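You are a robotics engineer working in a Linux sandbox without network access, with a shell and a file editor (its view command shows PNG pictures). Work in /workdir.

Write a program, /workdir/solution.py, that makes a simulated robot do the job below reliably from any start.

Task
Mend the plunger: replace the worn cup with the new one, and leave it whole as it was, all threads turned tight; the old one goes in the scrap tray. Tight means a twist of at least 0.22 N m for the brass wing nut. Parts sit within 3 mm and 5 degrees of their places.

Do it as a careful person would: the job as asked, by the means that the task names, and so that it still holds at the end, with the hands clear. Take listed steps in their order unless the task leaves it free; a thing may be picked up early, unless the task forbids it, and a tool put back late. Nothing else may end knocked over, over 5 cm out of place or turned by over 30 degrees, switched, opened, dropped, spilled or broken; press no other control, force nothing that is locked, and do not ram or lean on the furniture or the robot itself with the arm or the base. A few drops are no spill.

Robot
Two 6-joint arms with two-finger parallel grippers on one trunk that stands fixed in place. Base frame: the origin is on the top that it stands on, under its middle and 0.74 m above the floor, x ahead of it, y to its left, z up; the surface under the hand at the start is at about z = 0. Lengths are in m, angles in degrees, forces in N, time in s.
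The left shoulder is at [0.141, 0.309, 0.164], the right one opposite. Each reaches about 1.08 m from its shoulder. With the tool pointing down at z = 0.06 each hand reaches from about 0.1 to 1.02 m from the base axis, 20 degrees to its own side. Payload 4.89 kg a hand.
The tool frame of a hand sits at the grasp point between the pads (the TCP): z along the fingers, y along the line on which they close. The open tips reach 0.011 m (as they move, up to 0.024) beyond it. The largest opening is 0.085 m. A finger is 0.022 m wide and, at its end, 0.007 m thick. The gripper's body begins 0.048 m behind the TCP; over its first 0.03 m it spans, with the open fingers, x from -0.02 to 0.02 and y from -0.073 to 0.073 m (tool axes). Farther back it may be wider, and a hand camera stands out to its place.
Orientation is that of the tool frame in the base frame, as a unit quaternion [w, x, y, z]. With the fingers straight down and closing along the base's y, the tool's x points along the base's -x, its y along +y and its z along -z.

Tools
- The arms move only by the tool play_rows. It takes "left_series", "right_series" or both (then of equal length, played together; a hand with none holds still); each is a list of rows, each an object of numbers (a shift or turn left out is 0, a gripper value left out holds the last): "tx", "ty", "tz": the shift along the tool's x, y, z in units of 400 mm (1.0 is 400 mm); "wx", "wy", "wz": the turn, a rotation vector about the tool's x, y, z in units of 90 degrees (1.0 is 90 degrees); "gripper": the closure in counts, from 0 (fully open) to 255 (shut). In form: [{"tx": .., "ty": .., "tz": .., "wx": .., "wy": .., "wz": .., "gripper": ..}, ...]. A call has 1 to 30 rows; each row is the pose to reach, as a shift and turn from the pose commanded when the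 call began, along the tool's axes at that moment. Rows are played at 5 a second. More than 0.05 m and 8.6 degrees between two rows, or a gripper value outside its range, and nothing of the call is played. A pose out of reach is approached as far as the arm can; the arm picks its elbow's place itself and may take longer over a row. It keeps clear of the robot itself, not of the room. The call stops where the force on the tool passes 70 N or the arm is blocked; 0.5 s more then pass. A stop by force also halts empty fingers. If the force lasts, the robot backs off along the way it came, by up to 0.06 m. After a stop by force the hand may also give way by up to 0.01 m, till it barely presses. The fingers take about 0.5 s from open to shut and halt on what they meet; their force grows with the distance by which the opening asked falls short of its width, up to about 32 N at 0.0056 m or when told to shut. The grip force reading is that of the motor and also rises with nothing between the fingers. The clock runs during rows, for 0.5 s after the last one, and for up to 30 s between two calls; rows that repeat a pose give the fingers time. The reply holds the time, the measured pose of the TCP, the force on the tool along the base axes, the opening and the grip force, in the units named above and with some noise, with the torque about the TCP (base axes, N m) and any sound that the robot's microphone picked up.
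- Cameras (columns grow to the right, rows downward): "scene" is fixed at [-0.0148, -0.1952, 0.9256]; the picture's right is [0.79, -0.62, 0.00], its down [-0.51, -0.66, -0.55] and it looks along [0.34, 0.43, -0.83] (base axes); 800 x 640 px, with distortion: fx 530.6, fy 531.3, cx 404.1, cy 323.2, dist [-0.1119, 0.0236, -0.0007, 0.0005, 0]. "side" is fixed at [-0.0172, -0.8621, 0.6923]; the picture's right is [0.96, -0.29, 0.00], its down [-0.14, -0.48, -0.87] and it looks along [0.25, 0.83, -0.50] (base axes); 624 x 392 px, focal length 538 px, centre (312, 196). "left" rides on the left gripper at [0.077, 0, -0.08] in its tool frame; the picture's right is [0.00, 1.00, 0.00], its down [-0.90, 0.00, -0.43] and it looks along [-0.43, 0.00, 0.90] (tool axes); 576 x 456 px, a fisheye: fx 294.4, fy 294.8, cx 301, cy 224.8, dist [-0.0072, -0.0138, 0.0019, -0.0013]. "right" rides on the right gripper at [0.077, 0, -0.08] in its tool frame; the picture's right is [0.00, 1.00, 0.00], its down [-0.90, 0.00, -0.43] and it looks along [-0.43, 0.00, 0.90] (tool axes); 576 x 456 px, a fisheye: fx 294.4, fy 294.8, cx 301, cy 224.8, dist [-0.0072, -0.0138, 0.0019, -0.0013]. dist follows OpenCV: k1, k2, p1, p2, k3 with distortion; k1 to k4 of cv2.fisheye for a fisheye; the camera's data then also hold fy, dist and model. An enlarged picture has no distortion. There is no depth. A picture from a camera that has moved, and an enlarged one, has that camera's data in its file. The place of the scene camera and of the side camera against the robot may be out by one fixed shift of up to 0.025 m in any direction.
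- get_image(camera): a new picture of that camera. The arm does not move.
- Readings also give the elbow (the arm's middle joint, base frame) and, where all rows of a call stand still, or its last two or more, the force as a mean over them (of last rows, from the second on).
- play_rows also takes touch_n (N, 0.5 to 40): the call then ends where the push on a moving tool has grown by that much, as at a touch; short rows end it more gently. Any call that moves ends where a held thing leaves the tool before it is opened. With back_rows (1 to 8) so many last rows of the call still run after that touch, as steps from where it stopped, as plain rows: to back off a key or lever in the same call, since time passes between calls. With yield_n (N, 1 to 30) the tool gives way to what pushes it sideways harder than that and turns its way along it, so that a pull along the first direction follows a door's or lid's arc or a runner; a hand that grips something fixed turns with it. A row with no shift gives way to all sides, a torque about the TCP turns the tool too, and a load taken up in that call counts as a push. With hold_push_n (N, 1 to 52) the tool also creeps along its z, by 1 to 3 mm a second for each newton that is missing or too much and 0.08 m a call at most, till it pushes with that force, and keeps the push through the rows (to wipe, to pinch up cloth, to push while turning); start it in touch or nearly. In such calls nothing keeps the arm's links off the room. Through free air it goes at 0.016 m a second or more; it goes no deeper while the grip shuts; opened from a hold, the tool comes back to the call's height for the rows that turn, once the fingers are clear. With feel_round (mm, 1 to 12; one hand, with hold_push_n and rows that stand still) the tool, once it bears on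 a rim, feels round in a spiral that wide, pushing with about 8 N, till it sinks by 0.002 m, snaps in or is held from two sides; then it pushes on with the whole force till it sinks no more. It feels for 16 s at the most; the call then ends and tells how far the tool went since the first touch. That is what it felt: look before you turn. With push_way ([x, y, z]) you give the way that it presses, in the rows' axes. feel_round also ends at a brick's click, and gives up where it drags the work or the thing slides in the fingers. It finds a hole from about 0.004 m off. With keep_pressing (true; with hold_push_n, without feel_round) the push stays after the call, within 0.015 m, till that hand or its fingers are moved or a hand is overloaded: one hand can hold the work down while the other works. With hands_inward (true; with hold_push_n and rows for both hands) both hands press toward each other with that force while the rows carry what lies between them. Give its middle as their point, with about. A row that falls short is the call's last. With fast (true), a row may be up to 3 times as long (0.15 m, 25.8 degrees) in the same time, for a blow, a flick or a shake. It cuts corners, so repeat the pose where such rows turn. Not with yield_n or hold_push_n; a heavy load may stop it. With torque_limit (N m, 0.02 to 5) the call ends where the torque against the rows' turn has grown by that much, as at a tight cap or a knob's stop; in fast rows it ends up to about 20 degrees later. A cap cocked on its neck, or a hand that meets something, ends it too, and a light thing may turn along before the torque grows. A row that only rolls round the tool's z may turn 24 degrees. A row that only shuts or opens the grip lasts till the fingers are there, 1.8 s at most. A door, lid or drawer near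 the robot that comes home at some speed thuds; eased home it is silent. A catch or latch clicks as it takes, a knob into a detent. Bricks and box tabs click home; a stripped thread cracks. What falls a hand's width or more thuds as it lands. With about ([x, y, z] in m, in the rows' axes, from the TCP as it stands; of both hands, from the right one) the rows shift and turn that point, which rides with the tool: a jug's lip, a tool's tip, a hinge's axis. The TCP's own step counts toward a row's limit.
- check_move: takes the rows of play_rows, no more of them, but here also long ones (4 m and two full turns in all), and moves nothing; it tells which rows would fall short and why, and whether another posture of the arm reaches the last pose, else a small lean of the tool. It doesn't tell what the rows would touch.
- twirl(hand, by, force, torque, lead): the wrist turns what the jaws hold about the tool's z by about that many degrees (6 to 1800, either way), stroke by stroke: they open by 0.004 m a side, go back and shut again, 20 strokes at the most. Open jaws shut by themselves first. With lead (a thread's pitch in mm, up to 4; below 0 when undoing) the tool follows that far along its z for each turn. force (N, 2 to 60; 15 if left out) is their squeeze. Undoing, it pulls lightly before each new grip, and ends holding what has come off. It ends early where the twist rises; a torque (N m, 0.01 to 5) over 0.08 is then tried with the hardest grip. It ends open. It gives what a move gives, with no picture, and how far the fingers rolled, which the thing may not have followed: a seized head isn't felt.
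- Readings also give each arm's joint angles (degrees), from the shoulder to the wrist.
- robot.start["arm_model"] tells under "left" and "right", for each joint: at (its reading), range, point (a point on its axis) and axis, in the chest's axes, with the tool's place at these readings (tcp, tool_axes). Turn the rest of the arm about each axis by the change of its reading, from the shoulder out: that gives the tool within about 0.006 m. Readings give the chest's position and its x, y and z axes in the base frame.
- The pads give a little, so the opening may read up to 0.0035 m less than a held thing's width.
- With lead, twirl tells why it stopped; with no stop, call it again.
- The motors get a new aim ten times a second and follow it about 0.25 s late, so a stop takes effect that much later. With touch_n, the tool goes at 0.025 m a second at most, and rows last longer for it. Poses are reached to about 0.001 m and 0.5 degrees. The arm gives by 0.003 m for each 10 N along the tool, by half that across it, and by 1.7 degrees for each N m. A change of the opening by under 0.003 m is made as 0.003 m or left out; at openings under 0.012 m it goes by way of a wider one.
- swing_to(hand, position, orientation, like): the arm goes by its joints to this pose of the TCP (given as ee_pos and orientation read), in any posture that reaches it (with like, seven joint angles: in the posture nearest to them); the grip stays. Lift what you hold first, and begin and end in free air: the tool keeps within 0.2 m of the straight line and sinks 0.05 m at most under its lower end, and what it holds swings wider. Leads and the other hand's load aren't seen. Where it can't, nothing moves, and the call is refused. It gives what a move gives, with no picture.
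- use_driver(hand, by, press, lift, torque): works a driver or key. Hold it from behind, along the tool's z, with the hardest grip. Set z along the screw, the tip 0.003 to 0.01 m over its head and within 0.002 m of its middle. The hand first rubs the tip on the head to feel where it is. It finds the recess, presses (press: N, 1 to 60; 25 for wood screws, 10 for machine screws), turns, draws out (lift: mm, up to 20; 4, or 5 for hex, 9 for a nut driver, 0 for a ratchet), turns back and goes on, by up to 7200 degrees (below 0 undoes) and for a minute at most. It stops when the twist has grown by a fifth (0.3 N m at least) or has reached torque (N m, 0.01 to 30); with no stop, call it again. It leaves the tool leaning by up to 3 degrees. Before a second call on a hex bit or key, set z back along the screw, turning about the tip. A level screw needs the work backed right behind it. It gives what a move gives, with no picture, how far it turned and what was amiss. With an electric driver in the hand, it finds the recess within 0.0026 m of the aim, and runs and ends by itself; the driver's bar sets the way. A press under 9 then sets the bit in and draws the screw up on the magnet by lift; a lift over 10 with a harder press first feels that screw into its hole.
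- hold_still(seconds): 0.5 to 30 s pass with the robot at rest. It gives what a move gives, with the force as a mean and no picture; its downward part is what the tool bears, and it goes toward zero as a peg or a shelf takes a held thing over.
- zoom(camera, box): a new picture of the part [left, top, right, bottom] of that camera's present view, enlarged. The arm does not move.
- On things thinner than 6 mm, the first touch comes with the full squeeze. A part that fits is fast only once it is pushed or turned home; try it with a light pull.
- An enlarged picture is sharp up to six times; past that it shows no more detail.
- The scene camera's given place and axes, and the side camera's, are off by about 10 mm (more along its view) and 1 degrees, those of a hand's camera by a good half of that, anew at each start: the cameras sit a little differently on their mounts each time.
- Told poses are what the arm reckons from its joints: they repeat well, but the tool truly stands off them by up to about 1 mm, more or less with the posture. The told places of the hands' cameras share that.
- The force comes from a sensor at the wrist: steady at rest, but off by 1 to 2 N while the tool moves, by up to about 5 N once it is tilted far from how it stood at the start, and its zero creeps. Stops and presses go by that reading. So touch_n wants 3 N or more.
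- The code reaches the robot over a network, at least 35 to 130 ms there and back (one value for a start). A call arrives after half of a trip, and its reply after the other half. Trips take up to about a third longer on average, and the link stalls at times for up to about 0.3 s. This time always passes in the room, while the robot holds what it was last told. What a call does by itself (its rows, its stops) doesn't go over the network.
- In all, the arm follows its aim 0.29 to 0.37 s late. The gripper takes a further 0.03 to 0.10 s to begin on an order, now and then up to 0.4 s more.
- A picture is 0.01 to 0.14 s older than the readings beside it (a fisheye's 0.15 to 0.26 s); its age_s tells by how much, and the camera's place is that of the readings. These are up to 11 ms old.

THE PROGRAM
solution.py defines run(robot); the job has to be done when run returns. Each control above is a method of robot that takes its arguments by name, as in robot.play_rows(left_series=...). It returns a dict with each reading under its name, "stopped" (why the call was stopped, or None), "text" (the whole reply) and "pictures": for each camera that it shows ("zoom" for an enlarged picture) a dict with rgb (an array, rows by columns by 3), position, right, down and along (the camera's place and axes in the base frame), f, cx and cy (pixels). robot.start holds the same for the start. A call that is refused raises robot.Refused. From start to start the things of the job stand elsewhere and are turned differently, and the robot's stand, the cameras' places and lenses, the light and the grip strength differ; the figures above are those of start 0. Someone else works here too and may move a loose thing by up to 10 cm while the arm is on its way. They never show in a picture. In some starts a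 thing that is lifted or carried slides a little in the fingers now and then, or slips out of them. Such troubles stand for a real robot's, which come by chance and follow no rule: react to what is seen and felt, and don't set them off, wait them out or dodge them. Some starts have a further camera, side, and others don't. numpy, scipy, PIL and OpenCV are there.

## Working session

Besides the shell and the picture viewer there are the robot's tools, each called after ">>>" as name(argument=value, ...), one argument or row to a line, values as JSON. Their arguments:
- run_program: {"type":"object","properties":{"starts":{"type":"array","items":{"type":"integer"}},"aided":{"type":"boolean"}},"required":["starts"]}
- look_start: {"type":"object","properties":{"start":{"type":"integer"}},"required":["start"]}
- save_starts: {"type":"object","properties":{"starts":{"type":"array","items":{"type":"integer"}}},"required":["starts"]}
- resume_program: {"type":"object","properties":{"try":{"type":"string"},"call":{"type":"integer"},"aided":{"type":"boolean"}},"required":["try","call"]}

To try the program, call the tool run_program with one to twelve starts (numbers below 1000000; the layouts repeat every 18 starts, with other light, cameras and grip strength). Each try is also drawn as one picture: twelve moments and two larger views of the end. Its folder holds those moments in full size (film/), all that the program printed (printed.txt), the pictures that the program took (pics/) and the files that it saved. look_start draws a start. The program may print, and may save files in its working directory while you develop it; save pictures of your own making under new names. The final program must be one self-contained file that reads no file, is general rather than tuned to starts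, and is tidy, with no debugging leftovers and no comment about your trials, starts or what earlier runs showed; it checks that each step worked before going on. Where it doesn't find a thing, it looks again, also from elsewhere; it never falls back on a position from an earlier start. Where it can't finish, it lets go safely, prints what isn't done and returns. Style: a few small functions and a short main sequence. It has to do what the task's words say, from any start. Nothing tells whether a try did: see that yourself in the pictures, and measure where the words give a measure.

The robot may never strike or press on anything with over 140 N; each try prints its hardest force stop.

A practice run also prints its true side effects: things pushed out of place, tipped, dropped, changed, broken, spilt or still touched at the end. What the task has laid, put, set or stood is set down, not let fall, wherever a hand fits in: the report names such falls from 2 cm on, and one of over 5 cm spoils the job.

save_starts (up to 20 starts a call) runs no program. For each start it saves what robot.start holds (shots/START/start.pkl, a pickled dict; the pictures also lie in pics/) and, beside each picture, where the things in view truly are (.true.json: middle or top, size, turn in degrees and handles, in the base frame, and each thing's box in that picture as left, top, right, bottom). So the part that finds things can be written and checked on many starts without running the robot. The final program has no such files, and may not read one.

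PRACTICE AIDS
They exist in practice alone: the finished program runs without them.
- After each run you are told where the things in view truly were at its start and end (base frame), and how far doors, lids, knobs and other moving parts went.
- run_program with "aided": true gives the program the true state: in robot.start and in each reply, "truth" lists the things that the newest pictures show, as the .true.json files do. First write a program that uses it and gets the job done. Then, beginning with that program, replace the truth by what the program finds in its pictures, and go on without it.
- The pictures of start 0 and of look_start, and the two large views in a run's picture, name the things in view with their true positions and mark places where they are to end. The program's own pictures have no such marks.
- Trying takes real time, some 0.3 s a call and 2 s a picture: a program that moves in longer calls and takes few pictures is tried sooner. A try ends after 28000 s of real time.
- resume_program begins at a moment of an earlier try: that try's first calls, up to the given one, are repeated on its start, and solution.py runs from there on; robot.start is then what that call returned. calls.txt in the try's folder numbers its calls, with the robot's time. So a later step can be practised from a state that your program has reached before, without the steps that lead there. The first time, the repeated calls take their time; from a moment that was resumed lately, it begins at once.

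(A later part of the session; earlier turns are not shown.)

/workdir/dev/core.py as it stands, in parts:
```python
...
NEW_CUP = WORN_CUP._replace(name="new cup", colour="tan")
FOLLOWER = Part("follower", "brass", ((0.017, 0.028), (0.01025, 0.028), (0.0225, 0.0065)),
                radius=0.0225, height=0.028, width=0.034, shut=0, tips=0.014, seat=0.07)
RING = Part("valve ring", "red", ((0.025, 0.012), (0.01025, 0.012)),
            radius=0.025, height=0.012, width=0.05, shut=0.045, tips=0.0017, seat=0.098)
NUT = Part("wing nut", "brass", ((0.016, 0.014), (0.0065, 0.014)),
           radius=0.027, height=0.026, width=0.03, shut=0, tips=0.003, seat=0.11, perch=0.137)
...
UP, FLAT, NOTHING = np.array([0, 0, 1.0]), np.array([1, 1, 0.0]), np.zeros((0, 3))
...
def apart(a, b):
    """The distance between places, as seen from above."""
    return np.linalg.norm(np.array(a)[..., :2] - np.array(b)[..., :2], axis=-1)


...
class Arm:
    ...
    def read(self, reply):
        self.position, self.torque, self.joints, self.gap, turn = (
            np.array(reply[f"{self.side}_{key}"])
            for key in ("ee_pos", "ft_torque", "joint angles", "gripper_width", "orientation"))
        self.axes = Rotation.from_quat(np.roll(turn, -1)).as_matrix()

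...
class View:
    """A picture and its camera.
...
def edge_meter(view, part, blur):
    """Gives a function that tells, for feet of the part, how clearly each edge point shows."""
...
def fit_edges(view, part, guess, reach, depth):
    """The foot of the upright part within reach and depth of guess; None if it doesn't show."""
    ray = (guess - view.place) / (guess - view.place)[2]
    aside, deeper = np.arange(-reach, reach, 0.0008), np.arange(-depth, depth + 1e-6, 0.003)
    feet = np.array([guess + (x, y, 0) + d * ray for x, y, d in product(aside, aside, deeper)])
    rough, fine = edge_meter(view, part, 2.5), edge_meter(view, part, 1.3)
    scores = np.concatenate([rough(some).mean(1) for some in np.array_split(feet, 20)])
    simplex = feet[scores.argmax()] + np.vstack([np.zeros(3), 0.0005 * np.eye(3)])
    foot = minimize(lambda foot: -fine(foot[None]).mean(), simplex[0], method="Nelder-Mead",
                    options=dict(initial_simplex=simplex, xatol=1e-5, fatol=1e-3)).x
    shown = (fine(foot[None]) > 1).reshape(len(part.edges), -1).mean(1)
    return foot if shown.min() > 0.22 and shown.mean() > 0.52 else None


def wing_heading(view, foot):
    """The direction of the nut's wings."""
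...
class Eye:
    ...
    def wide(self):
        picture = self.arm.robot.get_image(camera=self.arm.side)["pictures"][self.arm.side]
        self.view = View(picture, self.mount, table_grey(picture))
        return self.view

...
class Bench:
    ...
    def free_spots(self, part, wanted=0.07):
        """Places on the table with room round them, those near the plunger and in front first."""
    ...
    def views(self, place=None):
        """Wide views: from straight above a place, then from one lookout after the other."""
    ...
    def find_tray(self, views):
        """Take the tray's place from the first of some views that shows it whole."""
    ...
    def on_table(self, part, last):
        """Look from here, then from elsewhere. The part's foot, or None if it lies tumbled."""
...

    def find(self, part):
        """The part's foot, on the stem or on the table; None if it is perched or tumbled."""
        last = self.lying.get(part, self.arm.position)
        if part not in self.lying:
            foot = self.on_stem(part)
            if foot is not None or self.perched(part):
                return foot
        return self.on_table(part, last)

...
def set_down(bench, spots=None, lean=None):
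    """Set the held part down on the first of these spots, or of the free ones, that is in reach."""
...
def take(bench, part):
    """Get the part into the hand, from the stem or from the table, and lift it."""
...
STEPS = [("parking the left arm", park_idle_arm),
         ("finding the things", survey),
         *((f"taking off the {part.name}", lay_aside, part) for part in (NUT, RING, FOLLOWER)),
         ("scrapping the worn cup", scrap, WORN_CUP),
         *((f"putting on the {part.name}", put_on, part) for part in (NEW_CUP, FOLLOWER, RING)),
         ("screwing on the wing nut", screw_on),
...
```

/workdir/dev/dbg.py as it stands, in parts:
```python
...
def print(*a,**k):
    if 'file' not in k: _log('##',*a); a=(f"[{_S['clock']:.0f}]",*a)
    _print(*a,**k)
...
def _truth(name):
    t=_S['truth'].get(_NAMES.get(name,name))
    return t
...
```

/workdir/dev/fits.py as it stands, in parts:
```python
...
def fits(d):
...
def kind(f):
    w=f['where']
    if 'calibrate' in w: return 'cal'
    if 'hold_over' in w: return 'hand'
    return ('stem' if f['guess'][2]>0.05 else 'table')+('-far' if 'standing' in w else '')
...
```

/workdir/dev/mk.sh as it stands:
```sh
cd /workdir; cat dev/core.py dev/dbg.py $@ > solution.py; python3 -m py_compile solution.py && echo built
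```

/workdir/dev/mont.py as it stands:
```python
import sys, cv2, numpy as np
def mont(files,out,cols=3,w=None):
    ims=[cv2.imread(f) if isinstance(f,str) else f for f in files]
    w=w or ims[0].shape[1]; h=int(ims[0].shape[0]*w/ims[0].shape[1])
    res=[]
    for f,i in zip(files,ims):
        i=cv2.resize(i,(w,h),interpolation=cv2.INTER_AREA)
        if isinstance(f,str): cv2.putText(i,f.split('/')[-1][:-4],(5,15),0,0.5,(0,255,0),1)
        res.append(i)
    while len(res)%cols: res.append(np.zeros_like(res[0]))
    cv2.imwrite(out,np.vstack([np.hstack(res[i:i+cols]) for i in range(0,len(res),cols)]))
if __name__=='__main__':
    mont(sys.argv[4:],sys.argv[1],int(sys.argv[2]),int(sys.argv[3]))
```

>>> run_program(
  starts=[412,413,414,415,416,417,418,419,420,421,422,423],
)

```text
start 412: the program ran to its end; ended at 514 s after 369 calls; force stops 0; side effects: none; picture: runs/033_start412/film.png
truly, at the start (base frame, m): new cup middle [0.219, 0.1, 0.009], turned -143.0 degrees; brass follower middle [0.12, 0.05, 0.084], turned -90.0 degrees; red valve ring middle [0.12, 0.05, 0.104], turned -90.0 degrees; brass wing nut middle [0.12, 0.05, 0.123], turned -90.0 degrees; worn cup middle [0.12, 0.05, 0.075], turned -90.0 degrees; scrap top [0.11, -0.165, 0.004], turned -90.0 degrees; leaflet middle [0.421, 0.037, 0.133], turned -98.0 degrees
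truly, at the end (base frame, m): new cup middle [0.12, 0.05, 0.075], turned -144.0 degrees; brass follower middle [0.12, 0.05, 0.084], turned -90.0 degrees; red valve ring middle [0.12, 0.05, 0.104], turned -96.0 degrees; brass wing nut middle [0.12, 0.05, 0.123], turned 83.0 degrees; worn cup middle [0.109, -0.166, 0.013], turned -31.0 degrees; scrap top [0.11, -0.165, 0.004], turned -90.0 degrees; leaflet middle [0.421, 0.037, 0.133], turned -98.0 degrees; scrap tray middle [0.11, -0.165, 0.015], turned -90.0 degrees
The plunger is mended.

start 413: the program ran to its end; ended at 536 s after 374 calls; force stops 0; side effects: none; picture: runs/033_start413/film.png
truly, at the start (base frame, m): new cup middle [-0.003, 0.175, 0.009], turned 93.0 degrees; brass follower middle [0.12, 0.05, 0.084], turned -90.0 degrees; red valve ring middle [0.12, 0.05, 0.104], turned -90.0 degrees; brass wing nut middle [0.12, 0.05, 0.123], turned -90.0 degrees; worn cup middle [0.12, 0.05, 0.075], turned -90.0 degrees; scrap top [0.11, -0.165, 0.004], turned -90.0 degrees; leaflet middle [0.399, 0.055, 0.133], turned -92.0 degrees
truly, at the end (base frame, m): new cup middle [0.12, 0.051, 0.075], turned 93.0 degrees; brass follower middle [0.121, 0.05, 0.084], turned -30.0 degrees; red valve ring middle [0.12, 0.051, 0.104], turned -76.0 degrees; brass wing nut middle [0.12, 0.05, 0.123], turned 81.0 degrees; worn cup middle [0.11, -0.164, 0.013], turned -90.0 degrees; scrap top [0.11, -0.165, 0.004], turned -90.0 degrees; leaflet middle [0.399, 0.055, 0.133], turned -92.0 degrees; scrap tray middle [0.11, -0.165, 0.015], turned -90.0 degrees
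The plunger is mended.

start 414: the program ran to its end; ended at 556 s after 553 calls; force stops 0; side effects: none; picture: runs/033_start414/film.png
truly, at the start (base frame, m): new cup middle [0.36, 0.194, 0.009], turned 0.0 degrees; brass follower middle [0.27, 0.15, 0.084], turned -90.0 degrees; red valve ring middle [0.27, 0.15, 0.104], turned -90.0 degrees; brass wing nut middle [0.27, 0.15, 0.123], turned -90.0 degrees; worn cup middle [0.27, 0.15, 0.075], turned -90.0 degrees; scrap top [0.26, -0.065, 0.004], turned -90.0 degrees; leaflet middle [0.565, 0.336, 0.133], turned -82.0 degrees; scrap tray middle [0.26, -0.065, 0.015], turned -90.0 degrees
truly, at the end (base frame, m): new cup middle [0.403, 0.275, 0.009], turned -32.0 degrees; brass follower middle [0.27, 0.15, 0.084], turned -90.0 degrees; red valve ring middle [0.27, 0.15, 0.104], turned -90.0 degrees; brass wing nut middle [0.364, 0.224, 0.012], turned 147.0 degrees; worn cup middle [0.27, 0.15, 0.075], turned -90.0 degrees; scrap top [0.26, -0.065, 0.004], turned -90.0 degrees; scrap tray middle [0.26, -0.065, 0.015], turned -90.0 degrees
taking off the wing nut: the wing nut slipped out of the fingers
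taking off the wing nut: the wing nut is not to be seen
taking off the wing nut: the wing nut is not to be seen
taking off the wing nut: the wing nut is not to be seen
taking off the wing nut: the wing nut is not to be seen
taking off the wing nut: the wing nut is not to be seen
taking off the wing nut: the wing nut is not to be seen
taking off the wing nut: the wing nut is not to be seen
taking off the wing nut: the wing nut is not to be seen
taking off the wing nut: the wing nut is not to be seen
taking off the wing nut: the wing nut is not to be seen
taking off the wing nut: the wing nut is not to be seen
Not done: taking off the wing nut, and what comes after it.

start 415: the program ran to its end; ended at 513 s after 383 calls; force stops 0; side effects: none; picture: runs/033_start415/film.png
truly, at the start (base frame, m): new cup middle [0.134, 0.266, 0.009], turned -151.0 degrees; brass follower middle [0.17, 0.15, 0.084], turned -90.0 degrees; red valve ring middle [0.17, 0.15, 0.104], turned -90.0 degrees; brass wing nut middle [0.17, 0.15, 0.123], turned -90.0 degrees; worn cup middle [0.17, 0.15, 0.075], turned -90.0 degrees; scrap top [0.16, -0.065, 0.004], turned -90.0 degrees; leaflet middle [0.407, 0.396, 0.133], turned -109.0 degrees
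truly, at the end (base frame, m): new cup middle [0.17, 0.15, 0.075], turned -154.0 degrees; brass follower middle [0.171, 0.15, 0.084], turned -90.0 degrees; red valve ring middle [0.17, 0.15, 0.104], turned -90.0 degrees; brass wing nut middle [0.17, 0.15, 0.123], turned 82.0 degrees; worn cup middle [0.161, -0.064, 0.013], turned -13.0 degrees; scrap top [0.16, -0.065, 0.004], turned -90.0 degrees; scrap tray middle [0.16, -0.065, 0.015], turned -90.0 degrees
The plunger is mended.

start 416: the program ran to its end; ended at 510 s after 373 calls; force stops 0; side effects: none; picture: runs/033_start416/film.png
truly, at the start (base frame, m): new cup middle [0.196, 0.28, 0.009], turned -12.0 degrees; brass follower middle [0.22, 0.15, 0.084], turned -90.0 degrees; red valve ring middle [0.22, 0.15, 0.104], turned -90.0 degrees; brass wing nut middle [0.22, 0.15, 0.123], turned -90.0 degrees; worn cup middle [0.22, 0.15, 0.075], turned -90.0 degrees; scrap top [0.21, -0.065, 0.004], turned -90.0 degrees; leaflet middle [0.516, 0.178, 0.133], turned -103.0 degrees
truly, at the end (base frame, m): new cup middle [0.22, 0.15, 0.075], turned -12.0 degrees; brass follower middle [0.221, 0.15, 0.084], turned 0.0 degrees; red valve ring middle [0.221, 0.15, 0.104], turned -165.0 degrees; brass wing nut middle [0.22, 0.15, 0.123], turned 81.0 degrees; worn cup middle [0.211, -0.068, 0.013], turned -31.0 degrees; scrap top [0.21, -0.065, 0.004], turned -90.0 degrees; scrap tray middle [0.21, -0.065, 0.015], turned -90.0 degrees; leaflet middle [0.516, 0.178, 0.133], turned -103.0 degrees
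The plunger is mended.

start 417: the program ran to its end; ended at 502 s after 385 calls; force stops 0; side effects: none; picture: runs/033_start417/film.png
truly, at the start (base frame, m): new cup middle [0.198, 0.303, 0.009], turned 95.0 degrees; brass follower middle [0.27, 0.05, 0.084], turned -90.0 degrees; red valve ring middle [0.27, 0.05, 0.104], turned -90.0 degrees; brass wing nut middle [0.27, 0.05, 0.123], turned -90.0 degrees; worn cup middle [0.27, 0.05, 0.075], turned -90.0 degrees; scrap top [0.26, -0.165, 0.004], turned -90.0 degrees; leaflet middle [0.51, 0.286, 0.133], turned -84.0 degrees
truly, at the end (base frame, m): new cup middle [0.271, 0.05, 0.075], turned 94.0 degrees; brass follower middle [0.27, 0.05, 0.084], turned -90.0 degrees; red valve ring middle [0.271, 0.05, 0.104], turned -90.0 degrees; brass wing nut middle [0.27, 0.05, 0.123], turned 60.0 degrees; worn cup middle [0.261, -0.166, 0.013], turned -121.0 degrees; scrap top [0.26, -0.165, 0.004], turned -90.0 degrees; scrap tray middle [0.26, -0.165, 0.015], turned -90.0 degrees
The plunger is mended.

start 418: the program ran to its end; ended at 839 s after 1301 calls; force stops 0; side effects: none; picture: runs/033_start418/film.png
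truly, at the start (base frame, m): new cup middle [-0.002, 0.111, 0.009], turned 153.0 degrees; brass follower middle [0.12, 0.05, 0.084], turned -90.0 degrees; red valve ring middle [0.12, 0.05, 0.104], turned -90.0 degrees; brass wing nut middle [0.12, 0.05, 0.123], turned -90.0 degrees; worn cup middle [0.12, 0.05, 0.075], turned -90.0 degrees; scrap top [0.11, -0.165, 0.004], turned -90.0 degrees; leaflet middle [0.39, 0.192, 0.133], turned -108.0 degrees
truly, at the end (base frame, m): new cup middle [0.12, 0.05, 0.074], turned 152.0 degrees; brass follower middle [0.12, 0.05, 0.084], turned 111.0 degrees; red valve ring middle [0.12, 0.05, 0.104], turned -144.0 degrees; brass wing nut middle [0.12, 0.05, 0.123], turned 78.0 degrees; worn cup middle [0.124, -0.178, 0.013], turned -61.0 degrees; scrap top [0.103, -0.199, 0.004], turned -94.0 degrees; leaflet middle [0.39, 0.192, 0.133], turned -108.0 degrees
taking off the follower: the follower slipped out of the fingers
putting on the valve ring: the valve ring is not where it was
The plunger is mended.

start 419: the program ran to its end; ended at 511 s after 365 calls; force stops 0; side effects: none; picture: runs/033_start419/film.png
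truly, at the start (base frame, m): new cup middle [0.232, 0.116, 0.009], turned -163.0 degrees; brass follower middle [0.12, 0.05, 0.084], turned -90.0 degrees; red valve ring middle [0.12, 0.05, 0.104], turned -90.0 degrees; brass wing nut middle [0.12, 0.05, 0.123], turned -90.0 degrees; worn cup middle [0.12, 0.05, 0.075], turned -90.0 degrees; scrap top [0.11, -0.165, 0.004], turned -90.0 degrees; leaflet middle [0.385, 0.15, 0.133], turned -88.0 degrees
truly, at the end (base frame, m): new cup middle [0.12, 0.05, 0.075], turned -162.0 degrees; brass follower middle [0.119, 0.05, 0.084], turned -120.0 degrees; red valve ring middle [0.12, 0.05, 0.104], turned -90.0 degrees; brass wing nut middle [0.12, 0.05, 0.123], turned 84.0 degrees; worn cup middle [0.108, -0.166, 0.013], turned -167.0 degrees; scrap top [0.11, -0.165, 0.004], turned -90.0 degrees; leaflet middle [0.385, 0.15, 0.133], turned -88.0 degrees; scrap tray middle [0.11, -0.165, 0.015], turned -90.0 degrees
The plunger is mended.

start 420: the program ran to its end; ended at 521 s after 412 calls; force stops 0; side effects: none; picture: runs/033_start420/film.png
truly, at the start (base frame, m): new cup middle [0.122, 0.29, 0.009], turned -164.0 degrees; brass follower middle [0.12, 0.1, 0.084], turned -90.0 degrees; red valve ring middle [0.12, 0.1, 0.104], turned -90.0 degrees; brass wing nut middle [0.12, 0.1, 0.123], turned -90.0 degrees; worn cup middle [0.12, 0.1, 0.075], turned -90.0 degrees; scrap top [0.11, -0.115, 0.004], turned -90.0 degrees
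truly, at the end (base frame, m): new cup middle [0.12, 0.1, 0.075], turned -178.0 degrees; brass follower middle [0.12, 0.101, 0.084], turned -135.0 degrees; red valve ring middle [0.121, 0.1, 0.104], turned -60.0 degrees; brass wing nut middle [0.12, 0.1, 0.123], turned 128.0 degrees; worn cup middle [0.109, -0.114, 0.013], turned -167.0 degrees; scrap top [0.11, -0.115, 0.004], turned -90.0 degrees; leaflet middle [0.375, 0.175, 0.133], turned -81.0 degrees; scrap tray middle [0.11, -0.115, 0.015], turned -90.0 degrees
putting on the new cup: the new cup is not where it was
putting on the valve ring: the valve ring slipped out of the fingers
The plunger is mended.

start 421: the program ran to its end; ended at 536 s after 405 calls; force stops 0; side effects: none; picture: runs/033_start421/film.png
truly, at the start (base frame, m): new cup middle [0.258, 0.237, 0.009], turned -10.0 degrees; brass follower middle [0.17, 0.15, 0.084], turned -90.0 degrees; red valve ring middle [0.17, 0.15, 0.104], turned -90.0 degrees; brass wing nut middle [0.17, 0.15, 0.123], turned -90.0 degrees; worn cup middle [0.17, 0.15, 0.075], turned -90.0 degrees; scrap top [0.16, -0.065, 0.004], turned -90.0 degrees; leaflet middle [0.444, 0.357, 0.133], turned -79.0 degrees; scrap tray middle [0.16, -0.065, 0.015], turned -90.0 degrees
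truly, at the end (base frame, m): new cup middle [0.17, 0.151, 0.075], turned -11.0 degrees; brass follower middle [0.169, 0.15, 0.084], turned 104.0 degrees; red valve ring middle [0.17, 0.15, 0.104], turned -90.0 degrees; brass wing nut middle [0.17, 0.15, 0.123], turned 97.0 degrees; worn cup middle [0.158, -0.066, 0.013], turned -57.0 degrees; scrap top [0.16, -0.065, 0.004], turned -90.0 degrees; scrap tray middle [0.16, -0.065, 0.015], turned -90.0 degrees
putting on the follower: the follower slipped out of the fingers
The plunger is mended.

start 422: the program ran to its end; ended at 534 s after 373 calls; force stops 0; side effects: none; picture: runs/033_start422/film.png
truly, at the start (base frame, m): new cup middle [0.328, 0.009, 0.009], turned 15.0 degrees; brass follower middle [0.22, 0.1, 0.084], turned -90.0 degrees; red valve ring middle [0.22, 0.1, 0.104], turned -90.0 degrees; brass wing nut middle [0.22, 0.1, 0.123], turned -90.0 degrees; worn cup middle [0.22, 0.1, 0.075], turned -90.0 degrees; scrap top [0.21, -0.115, 0.004], turned -90.0 degrees; leaflet middle [0.547, 0.14, 0.133], turned -91.0 degrees
truly, at the end (base frame, m): new cup middle [0.22, 0.1, 0.075], turned 15.0 degrees; brass follower middle [0.22, 0.1, 0.084], turned -105.0 degrees; red valve ring middle [0.22, 0.1, 0.104], turned -90.0 degrees; brass wing nut middle [0.22, 0.1, 0.123], turned 128.0 degrees; worn cup middle [0.212, -0.114, 0.013], turned -60.0 degrees; scrap top [0.21, -0.115, 0.004], turned -90.0 degrees; scrap tray middle [0.21, -0.115, 0.015], turned -90.0 degrees; leaflet middle [0.547, 0.14, 0.133], turned -91.0 degrees
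The plunger is mended.

start 423: the program ran to its end; ended at 518 s after 449 calls; force stops 0; side effects: none; picture: runs/033_start423/film.png
truly, at the start (base frame, m): new cup middle [0.023, 0.124, 0.009], turned -143.0 degrees; brass follower middle [0.22, 0.1, 0.084], turned -90.0 degrees; red valve ring middle [0.22, 0.1, 0.104], turned -90.0 degrees; brass wing nut middle [0.22, 0.1, 0.123], turned -90.0 degrees; worn cup middle [0.22, 0.1, 0.075], turned -90.0 degrees; scrap top [0.21, -0.115, 0.004], turned -90.0 degrees; leaflet middle [0.464, 0.262, 0.133], turned -92.0 degrees; scrap tray middle [0.21, -0.115, 0.015], turned -90.0 degrees
truly, at the end (base frame, m): new cup middle [0.219, 0.1, 0.075], turned -143.0 degrees; brass follower middle [0.22, 0.1, 0.084], turned -90.0 degrees; red valve ring middle [0.221, 0.101, 0.104], turned -135.0 degrees; brass wing nut middle [0.22, 0.1, 0.123], turned 127.0 degrees; worn cup middle [0.211, -0.116, 0.013], turned -122.0 degrees; scrap top [0.21, -0.115, 0.004], turned -90.0 degrees; scrap tray middle [0.21, -0.115, 0.015], turned -90.0 degrees; leaflet middle [0.464, 0.262, 0.133], turned -92.0 degrees
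The plunger is mended.
```

```bash
cd /workdir; tail -12 runs/032_start411/calls.txt | cut -c1-260; ls runs/032_start411 runs/032_start411/film; ls runs/032_start411/pics | tail -6
```

```text
366 537.5 s play_rows
367 538.5 s play_rows
368 539.5 s play_rows
369 540.5 s play_rows
370 541.5 s play_rows
371 542.5 s play_rows
372 544.6 s play_rows
373 546.3 s play_rows
374 546.4 s check_move
375 548.4 s play_rows
376 550.4 s play_rows
377 552.0 s play_rows
runs/032_start411:
calls.txt
film
film.png
pics
printed.txt
solution.py

runs/032_start411/film:
00_0s.png
01_27s.png
02_51s.png
03_86s.png
04_112s.png
05_141s.png
06_178s.png
07_223s.png
08_276s.png
09_381s.png
10_471s.png
11_552s.png
394_zoom.json
394_zoom.png
401_zoom.json
401_zoom.png
403_zoom.json
403_zoom.png
```

View /workdir/runs/033_start414/film.png

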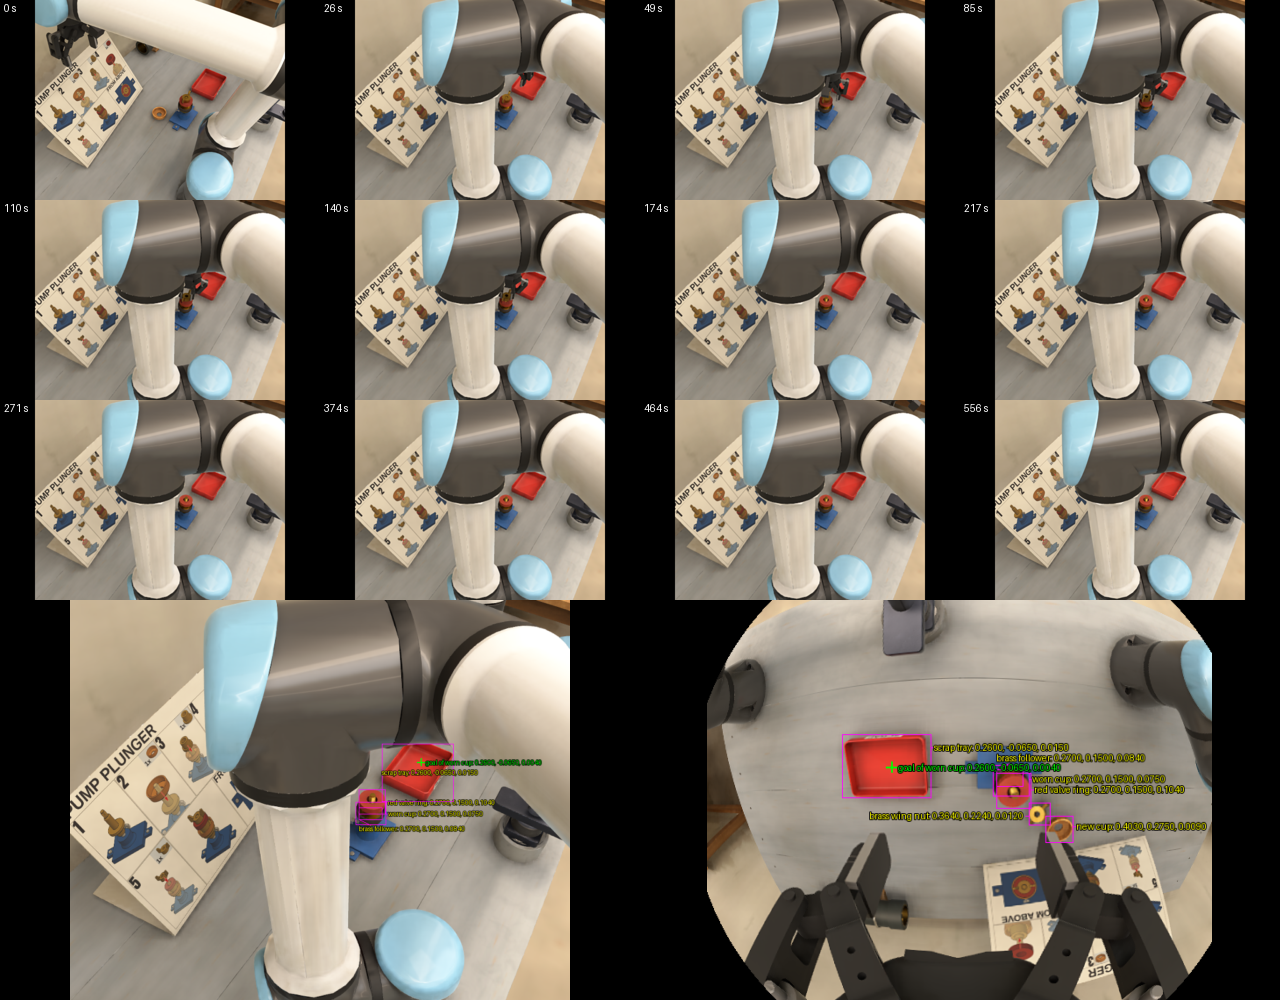

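View /workdir/runs/033_start418/film.png

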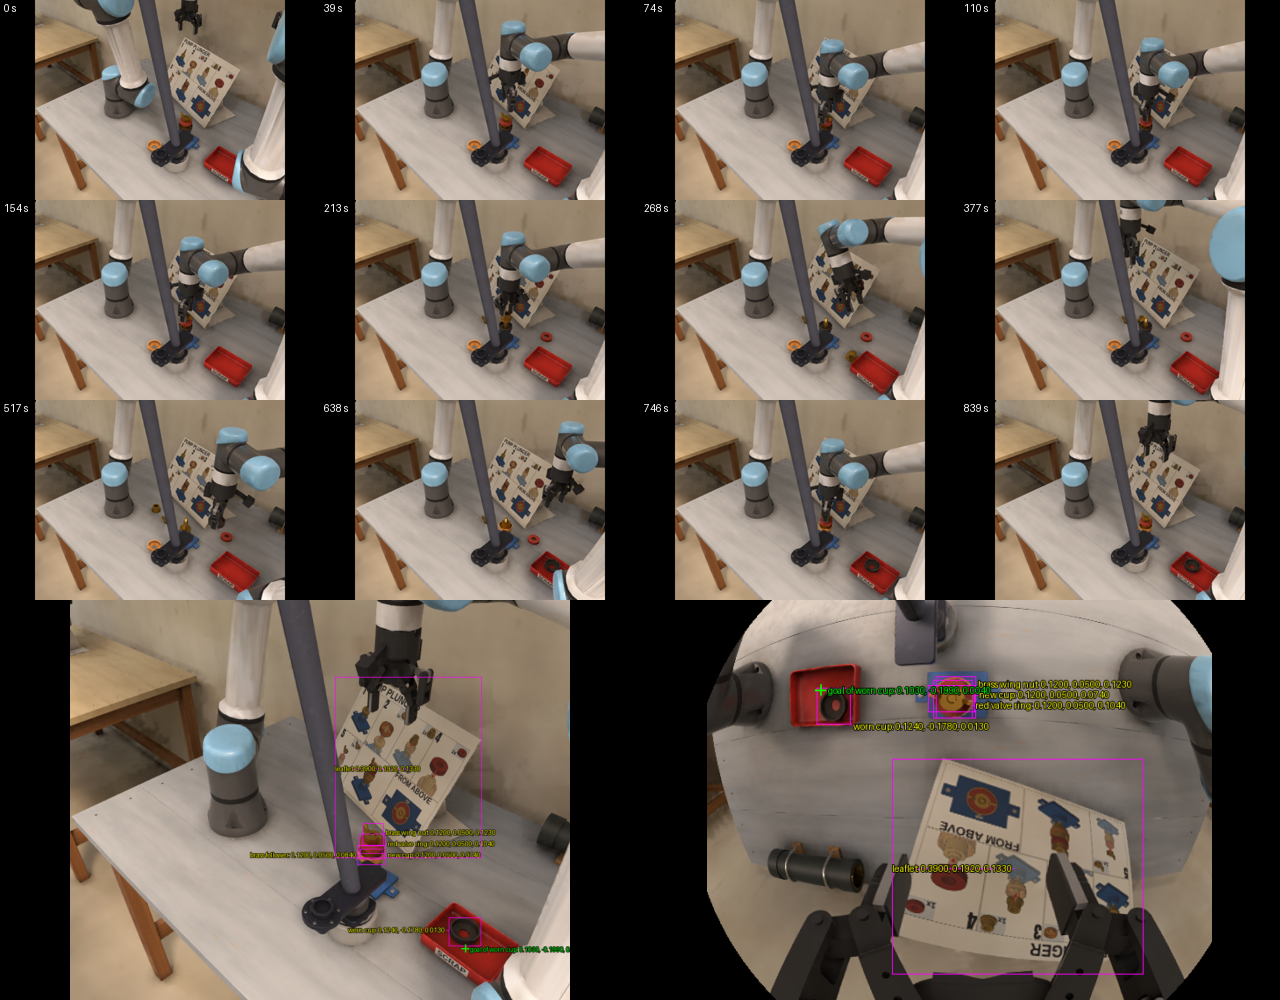

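```bash
cd /workdir; ls runs/033_start414/pics | grep png | head -40 | tr '\n' ' '; echo; ls runs/033_start418/pics | grep png | tr '\n' ' '; echo; grep -v check_move runs/033_start418/calls.txt | awk '$2>185 && $2<560' | awk '{printf "%s:%s:%s ", $1,$2,substr($4,1,4)}'
```

```text
000_left.png 000_right.png 000_scene.png 000_side.png 007_right.png 011_right.png 014_right.png 019_zoom.png 023_zoom.png 028_zoom.png 031_zoom.png 037_zoom.png 043_zoom.png 045_right.png 046_zoom.png 047_zoom.png 048_zoom.png 054_zoom.png 057_zoom.png 136_zoom.png 142_zoom.png 146_right.png 147_right.png 151_right.png 156_right.png 159_right.png 163_right.png 168_right.png 171_right.png 177_right.png 182_zoom.png 185_zoom.png 190_right.png 191_right.png 194_right.png 199_right.png 203_right.png 206_right.png 211_right.png 214_right.png 
000_left.png 000_right.png 000_scene.png 000_side.png 007_right.png 011_right.png 014_right.png 019_zoom.png 023_zoom.png 028_zoom.png 031_zoom.png 037_zoom.png 043_zoom.png 045_right.png 046_zoom.png 047_zoom.png 048_zoom.png 054_zoom.png 057_zoom.png 1056_right.png 1057_zoom.png 1062_right.png 1063_right.png 1074_right.png 1075_zoom.png 1162_zoom.png 1164_zoom.png 1171_zoom.png 1179_zoom.png 1180_right.png 1181_zoom.png 1187_zoom.png 1189_zoom.png 1196_zoom.png 1201_zoom.png 1202_right.png 1203_zoom.png 1209_zoom.png 1211_right.png 1212_zoom.png 1219_zoom.png 1221_zoom.png 1228_zoom.png 1233_zoom.png 1234_right.png 1235_zoom.png 1241_zoom.png 1243_zoom.png 1252_zoom.png 1261_zoom.png 1267_zoom.png 1269_zoom.png 1322_zoom.png 1323_zoom.png 1329_zoom.png 1331_zoom.png 147_zoom.png 151_zoom.png 154_zoom.png 170_zoom.png 175_zoom.png 177_zoom.png 193_zoom.png 196_zoom.png 200_right.png 201_right.png 202_zoom.png 205_right.png 206_zoom.png 212_right.png 213_zoom.png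 216_right.png 217_zoom.png 220_right.png 221_zoom.png 226_right.png 227_zoom.png 231_right.png 232_zoom.png 237_right.png 238_zoom.png 243_right.png 267_right.png 268_zoom.png 273_right.png 274_zoom.png 275_zoom.png 281_right.png 282_zoom.png 285_right.png 286_zoom.png 289_right.png 290_zoom.png 295_right.png 296_zoom.png 299_right.png 300_zoom.png 306_right.png 307_zoom.png 312_right.png 330_right.png 331_zoom.png 337_right.png 338_zoom.png 343_right.png 344_zoom.png 347_right.png 348_zoom.png 349_zoom.png 352_right.png 353_zoom.png 359_right.png 360_zoom.png 363_right.png 364_zoom.png 369_right.png 370_zoom.png 371_zoom.png 376_right.png 452_right.png 453_zoom.png 459_zoom.png 461_zoom.png 476_zoom.png 481_zoom.png 484_zoom.png 493_right.png 
131:186.4:play 133:188.6:play 134:189.7:play 135:191.7:play 136:194.3:play 137:195.8:play 138:197.8:play 140:199.2:play 141:201.3:play 142:201.4:zoom 143:202.7:play 145:204.3:play 146:204.4:zoom 147:207.2:play 148:207.3:zoom 149:208.4:play 150:210.2:play 151:213.3:play 152:214.7:play 154:216.5:play 155:217.7:play 156:219.1:play 157:220.7:play 158:222.4:play 160:223.9:play 161:225.6:play 162:225.7:zoom 164:227.3:play 165:227.3:zoom 167:228.9:play 168:230.4:play 169:230.5:get_ 170:230.7:get_ 171:230.8:zoom 173:232.9:play 174:233.0:get_ 175:233.2:zoom 177:235.4:play 178:236.9:play 179:239.3:play 180:239.3:get_ 181:239.5:zoom 183:241.6:play 184:241.6:get_ 185:241.8:zoom 187:243.9:play 188:244.0:get_ 189:244.2:zoom 191:246.7:play 192:248.0:play 193:249.3:play 194:249.4:get_ 195:249.6:zoom 197:252.2:play 198:252.3:get_ 199:252.5:zoom 201:254.3:play 202:256.0:play 203:257.8:play 204:257.9:get_ 205:258.0:zoom 207:259.7:play 208:261.6:play 209:263.5:play 210:263.6:get_ 211:264.8:play 217:267.9:play 218:269.4:play 219:271.1:play 220:274.8:play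 221:276.1:play 222:277.9:play 224:279.9:play 225:281.4:play 226:286.1:play 227:287.5:play 228:289.2:play 229:291.9:play 230:292.8:play 231:294.7:play 232:294.8:get_ 233:294.9:zoom 235:296.6:play 236:298.1:play 237:300.1:play 238:300.2:get_ 239:300.4:zoom 240:300.7:zoom 242:302.9:play 243:304.4:play 244:306.0:play 245:306.1:get_ 246:306.2:zoom 248:308.2:play 249:308.3:get_ 250:308.5:zoom 252:310.5:play 253:310.6:get_ 254:310.8:zoom 256:313.2:play 257:314.5:play 258:315.8:play 259:315.9:get_ 260:316.0:zoom 262:318.7:play 263:318.8:get_ 264:318.9:zoom 266:320.8:play 267:322.5:play 268:324.2:play 269:324.3:get_ 270:324.4:zoom 272:326.1:play 273:327.8:play 274:329.7:play 275:329.8:get_ 276:330.8:play 278:332.1:play 279:333.7:play 280:335.4:play 281:339.2:play 282:340.5:play 283:341.9:play 285:343.9:play 286:346.2:play 287:347.5:play 288:349.2:play 289:351.9:play 290:353.5:play 291:355.4:play 292:355.5:get_ 293:355.6:zoom 295:357.3:play 296:358.8:play 297:360.4:play 298:360.4:get_ 299:360.6:zoom 301:362.8:play 302:364.4:play 303:366.8:play 304:366.9:get_ 305:367.0:zoom 307:369.1:play 308:369.1:get_ 309:369.3:zoom 310:369.6:zoom 312:371.6:play 313:371.7:get_ 314:371.9:zoom 316:374.3:play 317:375.6:play 318:377.0:play 319:377.1:get_ 320:377.2:zoom 322:379.9:play 323:379.9:get_ 324:380.1:zoom 326:382.0:play 327:383.7:play 328:385.5:play 329:385.6:get_ 330:385.7:zoom 331:386.1:zoom 333:387.8:play 334:390.1:play 335:392.0:play 336:392.2:get_ 337:393.2:play 339:394.6:play 340:396.1:play 341:397.8:play 342:401.7:play 343:403.1:play 344:404.9:play 402:413.1:play 403:418.0:play 404:418.9:play 405:421.2:play 406:423.2:play 407:425.6:play 408:427.2:play 409:429.1:play 410:429.2:get_ 411:429.4:zoom 412:430.6:play 414:433.4:play 415:434.7:play 416:436.4:play 417:436.5:zoom 418:439.3:play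 419:439.4:zoom 420:440.6:play 421:442.0:play 422:443.9:play 424:445.6:play 425:447.5:play 426:449.2:play 427:451.9:play 428:453.5:play 429:455.4:play 431:456.8:play 432:459.1:play 433:459.2:zoom 434:460.5:play 436:461.9:play 437:463.5:play 438:463.6:zoom 439:466.5:play 440:466.6:zoom 441:467.7:play 442:469.7:play 443:473.0:play 444:474.5:play 446:476.0:play 447:477.9:play 448:479.4:play 449:479.5:get_ 1003:540.6:play 1004:541.7:play 1005:543.6:play 1006:546.2:play 1007:547.8:play 1008:549.7:play 1009:549.8:get_ 1010:549.9:zoom 1012:551.6:play 1013:553.1:play 1014:554.7:play 1015:554.8:get_ 1016:554.9:get_ 1023:557.5:play 
```

```bash
cd /workdir; python3 dev/mont.py /tmp/m.png 3 576 runs/033_start414/pics/{045,146,151}_right.png runs/033_start418/pics/{045,201,205}_right.png
```

```text
(no output)
```

View /tmp/m.png

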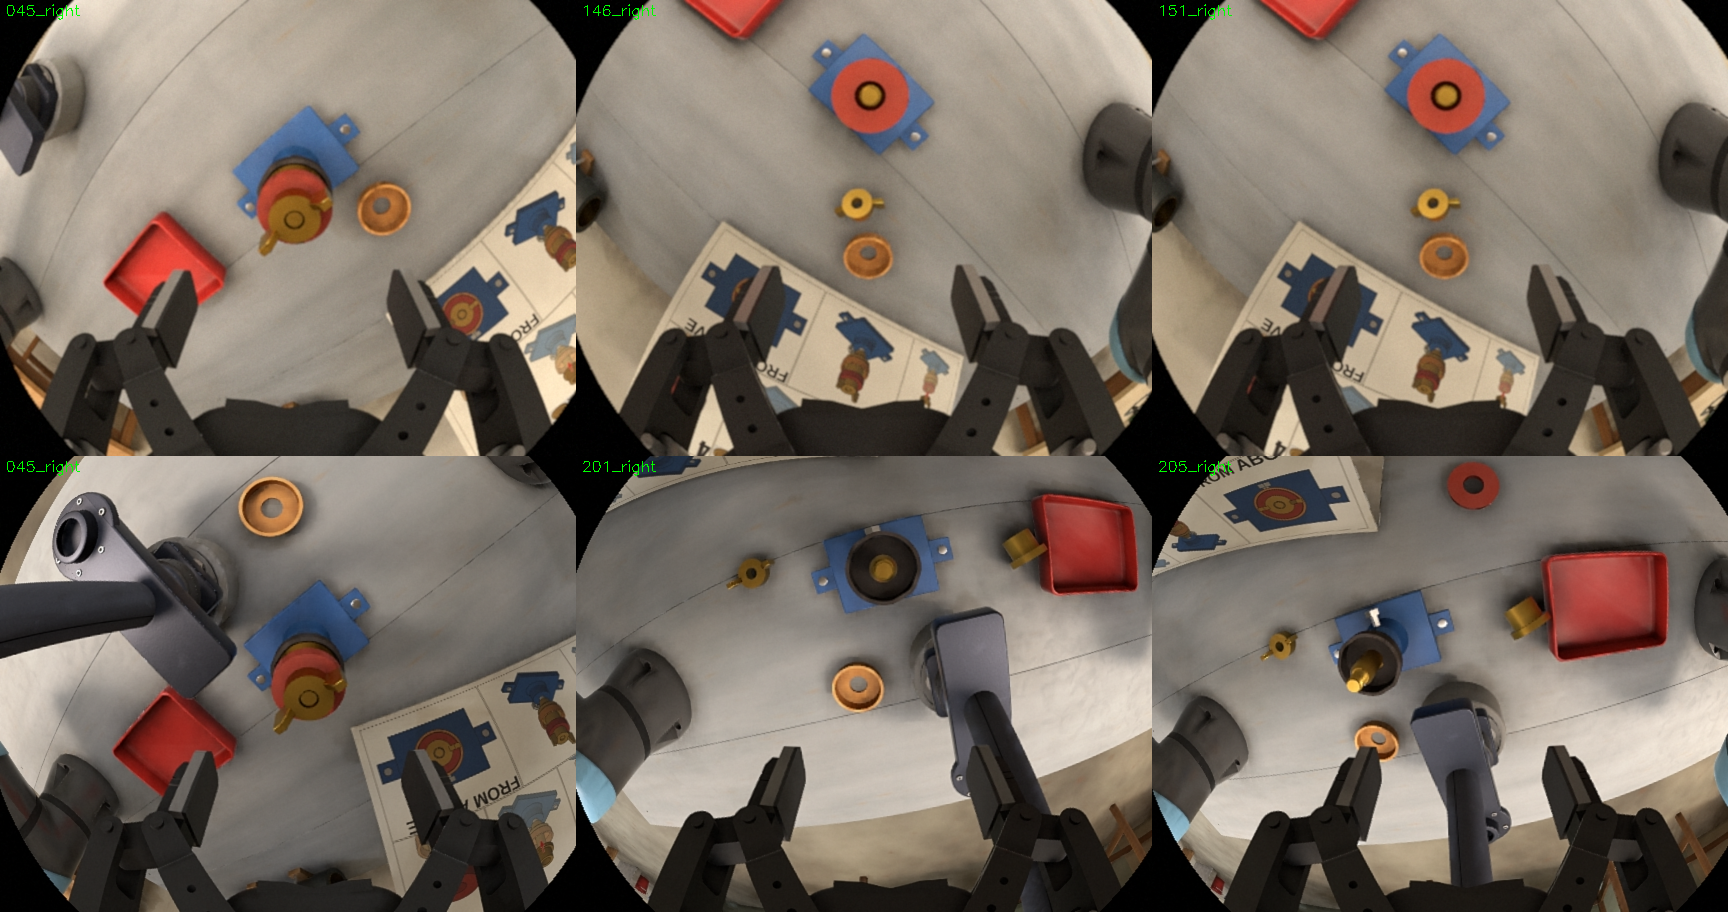

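```bash
cd /workdir; cp dev/core.py dev/core_v9.py; cat dev/margins.py; sed -n 1,40p dev/fits.py; grep -n "find_tray" dev/core.py
```

```text
import sys; sys.path.insert(0,'dev')
from fits import *
G=collections.defaultdict(list); N=collections.Counter()
for d in sys.argv[1:]:
    prev=None
    for f in fits(d):
        w=f['where']; k=kind(f)
        if 'grasp/locate' in w: k+='-g2' if prev=='g1' else '-g1'; prev='g1' if k.endswith('g1') and f['foot'] is not None else None
        else: prev=None
        if f['foot'] is None: N[f['part'],k]+=1
        else: G[f['part'],k].append([f['shown'].min(),f['shown'].mean()])
for k in sorted(G):
    a=np.array(G[k]); print(f"{k[0]:11}{k[1]:10} n={len(a):4} none={N[k]:4} min: {np.percentile(a[:,0],[0,5,50])} mean: {np.percentile(a[:,1],[0,5,50])}")
import re,sys,glob,numpy as np,collections
np.set_printoptions(precision=2,suppress=True,linewidth=200)
def arr(s): return np.array([float(x) for x in s.split()])
def fits(d):
    out=[]; mount=np.zeros(6); pics=sorted(glob.glob(d+'/pics/*zoom.png')); k=-1
    for l in open(d+'/log.txt'):
        m=re.match(r'  #(\d+) zoom (\S+)',l)
        if m: k+=1; where=m[2]
        m=re.match(r'   MOUNT \[(.*?)\] \[(.*?)\]',l)
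        if m: mount=arr(m[1]); stem=arr(m[2])
        m=re.match(r'   FIT (.*) guess=\[(.*?)\] -> (None|\[(.*?)\])( shown=\[(.*?)\])?( TRUE \[(.*?)\] tilt=(\S+))?',l)
        if m: out.append(dict(d=d,pic=pics[k] if k<len(pics) else None,where=where,part=m[1],guess=arr(m[2]),foot=m[4] and arr(m[4]),shown=m[6] and arr(m[6]),true=m[8] and arr(m[8]),tilt=m[9] and float(m[9]),mount=mount))
    return out
def kind(f):
    w=f['where']
    if 'calibrate' in w: return 'cal'
    if 'hold_over' in w: return 'hand'
    return ('stem' if f['guess'][2]>0.05 else 'table')+('-far' if 'standing' in w else '')
if __name__=='__main__':
    G=collections.defaultdict(list)
    for d in sys.argv[1:]:
        for f in fits(d):
            if f['foot'] is None: print('NONE',d,f['pic'] and f['pic'][-12:],f['where'][-40:],f['part'],f['guess'],f['true'],f['tilt'])
            elif f['true'] is not None: G[f['part'],kind(f)].append(np.r_[(f['foot'][:3]-f['true'])*1000,f['shown'].min(),f['shown'].mean()])
    for k in sorted(G):
        a=np.array(G[k]); print(k,len(a),'mean',a.mean(0)[:3],'maxabs',np.abs(a).max(0)[:3],'minshown',a.min(0)[3:])
557:    def find_tray(self, views):
928:    bench.find_tray(chain(views, bench.views()))
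941:    bench.find_tray(bench.views(bench.tray))
944:    bench.find_tray(bench.views(bench.tray))
```

```bash
cd /workdir; cat runs/031_start335/pics/$(ls runs/031_start335/pics | grep zoom.json | head -1); echo; cat > dev/twin.py <<'E'
import sys,json; sys.path.insert(0,'dev')
from fits import *
from PIL import Image
import core
from multiprocessing import Pool
def load(p):
    j=json.load(open(p[:-3]+'json')); j={k:(np.array(v) if isinstance(v,list) else v) for k,v in j.items()}
    j['rgb']=np.array(Image.open(p).convert('RGB')); return j
P={p.name:p for p in core.PARTS}
def job(f):
    v=core.View(load(f['pic']),f['mount'])
    own=P[f['part']]; twin=core.NUT if own is core.FOLLOWER else core.FOLLOWER
    a=core.fit_edges(v,own,f['guess'],0.012,0.012); b=core.fit_edges(v,twin,f['guess'],0.012,0.012)
    sh=None if b is None else (core.edge_meter(v,twin,1.3)(b[None])>1).reshape(len(twin.edges),-1).mean(1)
    return f['d'][-3:],f['part'],a is not None,b,sh
if __name__=='__main__':
    F=[f for d in sum([glob.glob(a) for a in sys.argv[1:]],[]) for f in fits(d) if kind(f)=='table-far' and f['part'] in('follower','wing nut') and f['foot'] is not None]
    with Pool(4) as p: R=p.map(job,F)
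    print(len(R),'own ok',sum(r[2] for r in R))
    for r in R:
        if r[3] is not None: print(r[0],r[1],(r[3]*1000).round(1),r[4], 'ACCEPTED' if -0.008<r[3][2]<0.008 else '')
E
time python3 dev/twin.py 'runs/029_*' 'runs/030_*' 'runs/031_*' 'runs/023_*'
```

```text
{"position": [0.1982, 0.0478, 0.3], "right": [-0.0006, 1.0, 0.0001], "down": [0.9022, 0.0005, 0.4314], "along": [0.4314, 0.0004, -0.9022], "f": 1001.9, "cx": 286.0, "cy": 363.6, "age_s": 0.248}
106 own ok 106
real	0m27.156s
user	0m51.926s
sys	0m1.332s
```

```bash
cd /workdir; python3 - <<'E'
p='dev/core.py'; s=open(p).read()
a="""    def find(self, part):
"""
b="""    def look_round(self, fallen):
        \"\"\"A part that falls may knock things aside: see anew where they stand.\"\"\"
        if fallen is not RING:  # it could pass for a piece of the tray
            self.find_tray(self.views(self.tray))
        for part, last in list(self.lying.items()):
            self.on_table(part, last)

    def find(self, part):
"""
assert s.count(a)==1; s=s.replace(a,b)
a="""                return foot
        return self.on_table(part, last)
"""
b="""                return foot
            self.look_round(part)
        return self.on_table(part, last)
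"""
assert s.count(a)==1; s=s.replace(a,b)
open(p,'w').write(s)
E
cat > dev/x_swap.py <<'E'

def _swap(bench,faller,other,lean):
    arm=bench.arm
    if 'old' not in _S or _S['who'] is not faller: _S['old']=bench.lying[other].copy(); _S['who']=faller; _S['moved']=False
    old=_S['old']
    if not _S['moved']:
        take(bench,other)
        set_down(bench,[s for s in bench.free_spots(other) if apart(s,old)>0.075]); _S['moved']=True
    take(bench,faller)
    set_down(bench,[old*FLAT+[0.008,0.008,0]],lean)
    bench.lying[other]=old; del bench.lying[faller]
    bench.eye.wide(); t=_truth(faller.name); print('SWAPPED',faller.name,t and t['tilt'])
_S2=[]
for st in STEPS:
    if st[1] is lay_aside and st[2] is NUT: _S2.append(("swapping",_swap,NUT,NEW_CUP,None))
    if st[1] is lay_aside and st[2] is FOLLOWER: _S2.append(("swapping",_swap,FOLLOWER,NUT,55))
    _S2.append(st)
    if st[1] is put_on and st[2] is FOLLOWER: break
STEPS[:]=_S2
E
bash dev/mk.sh dev/x_swap.py
```

```text
built
```

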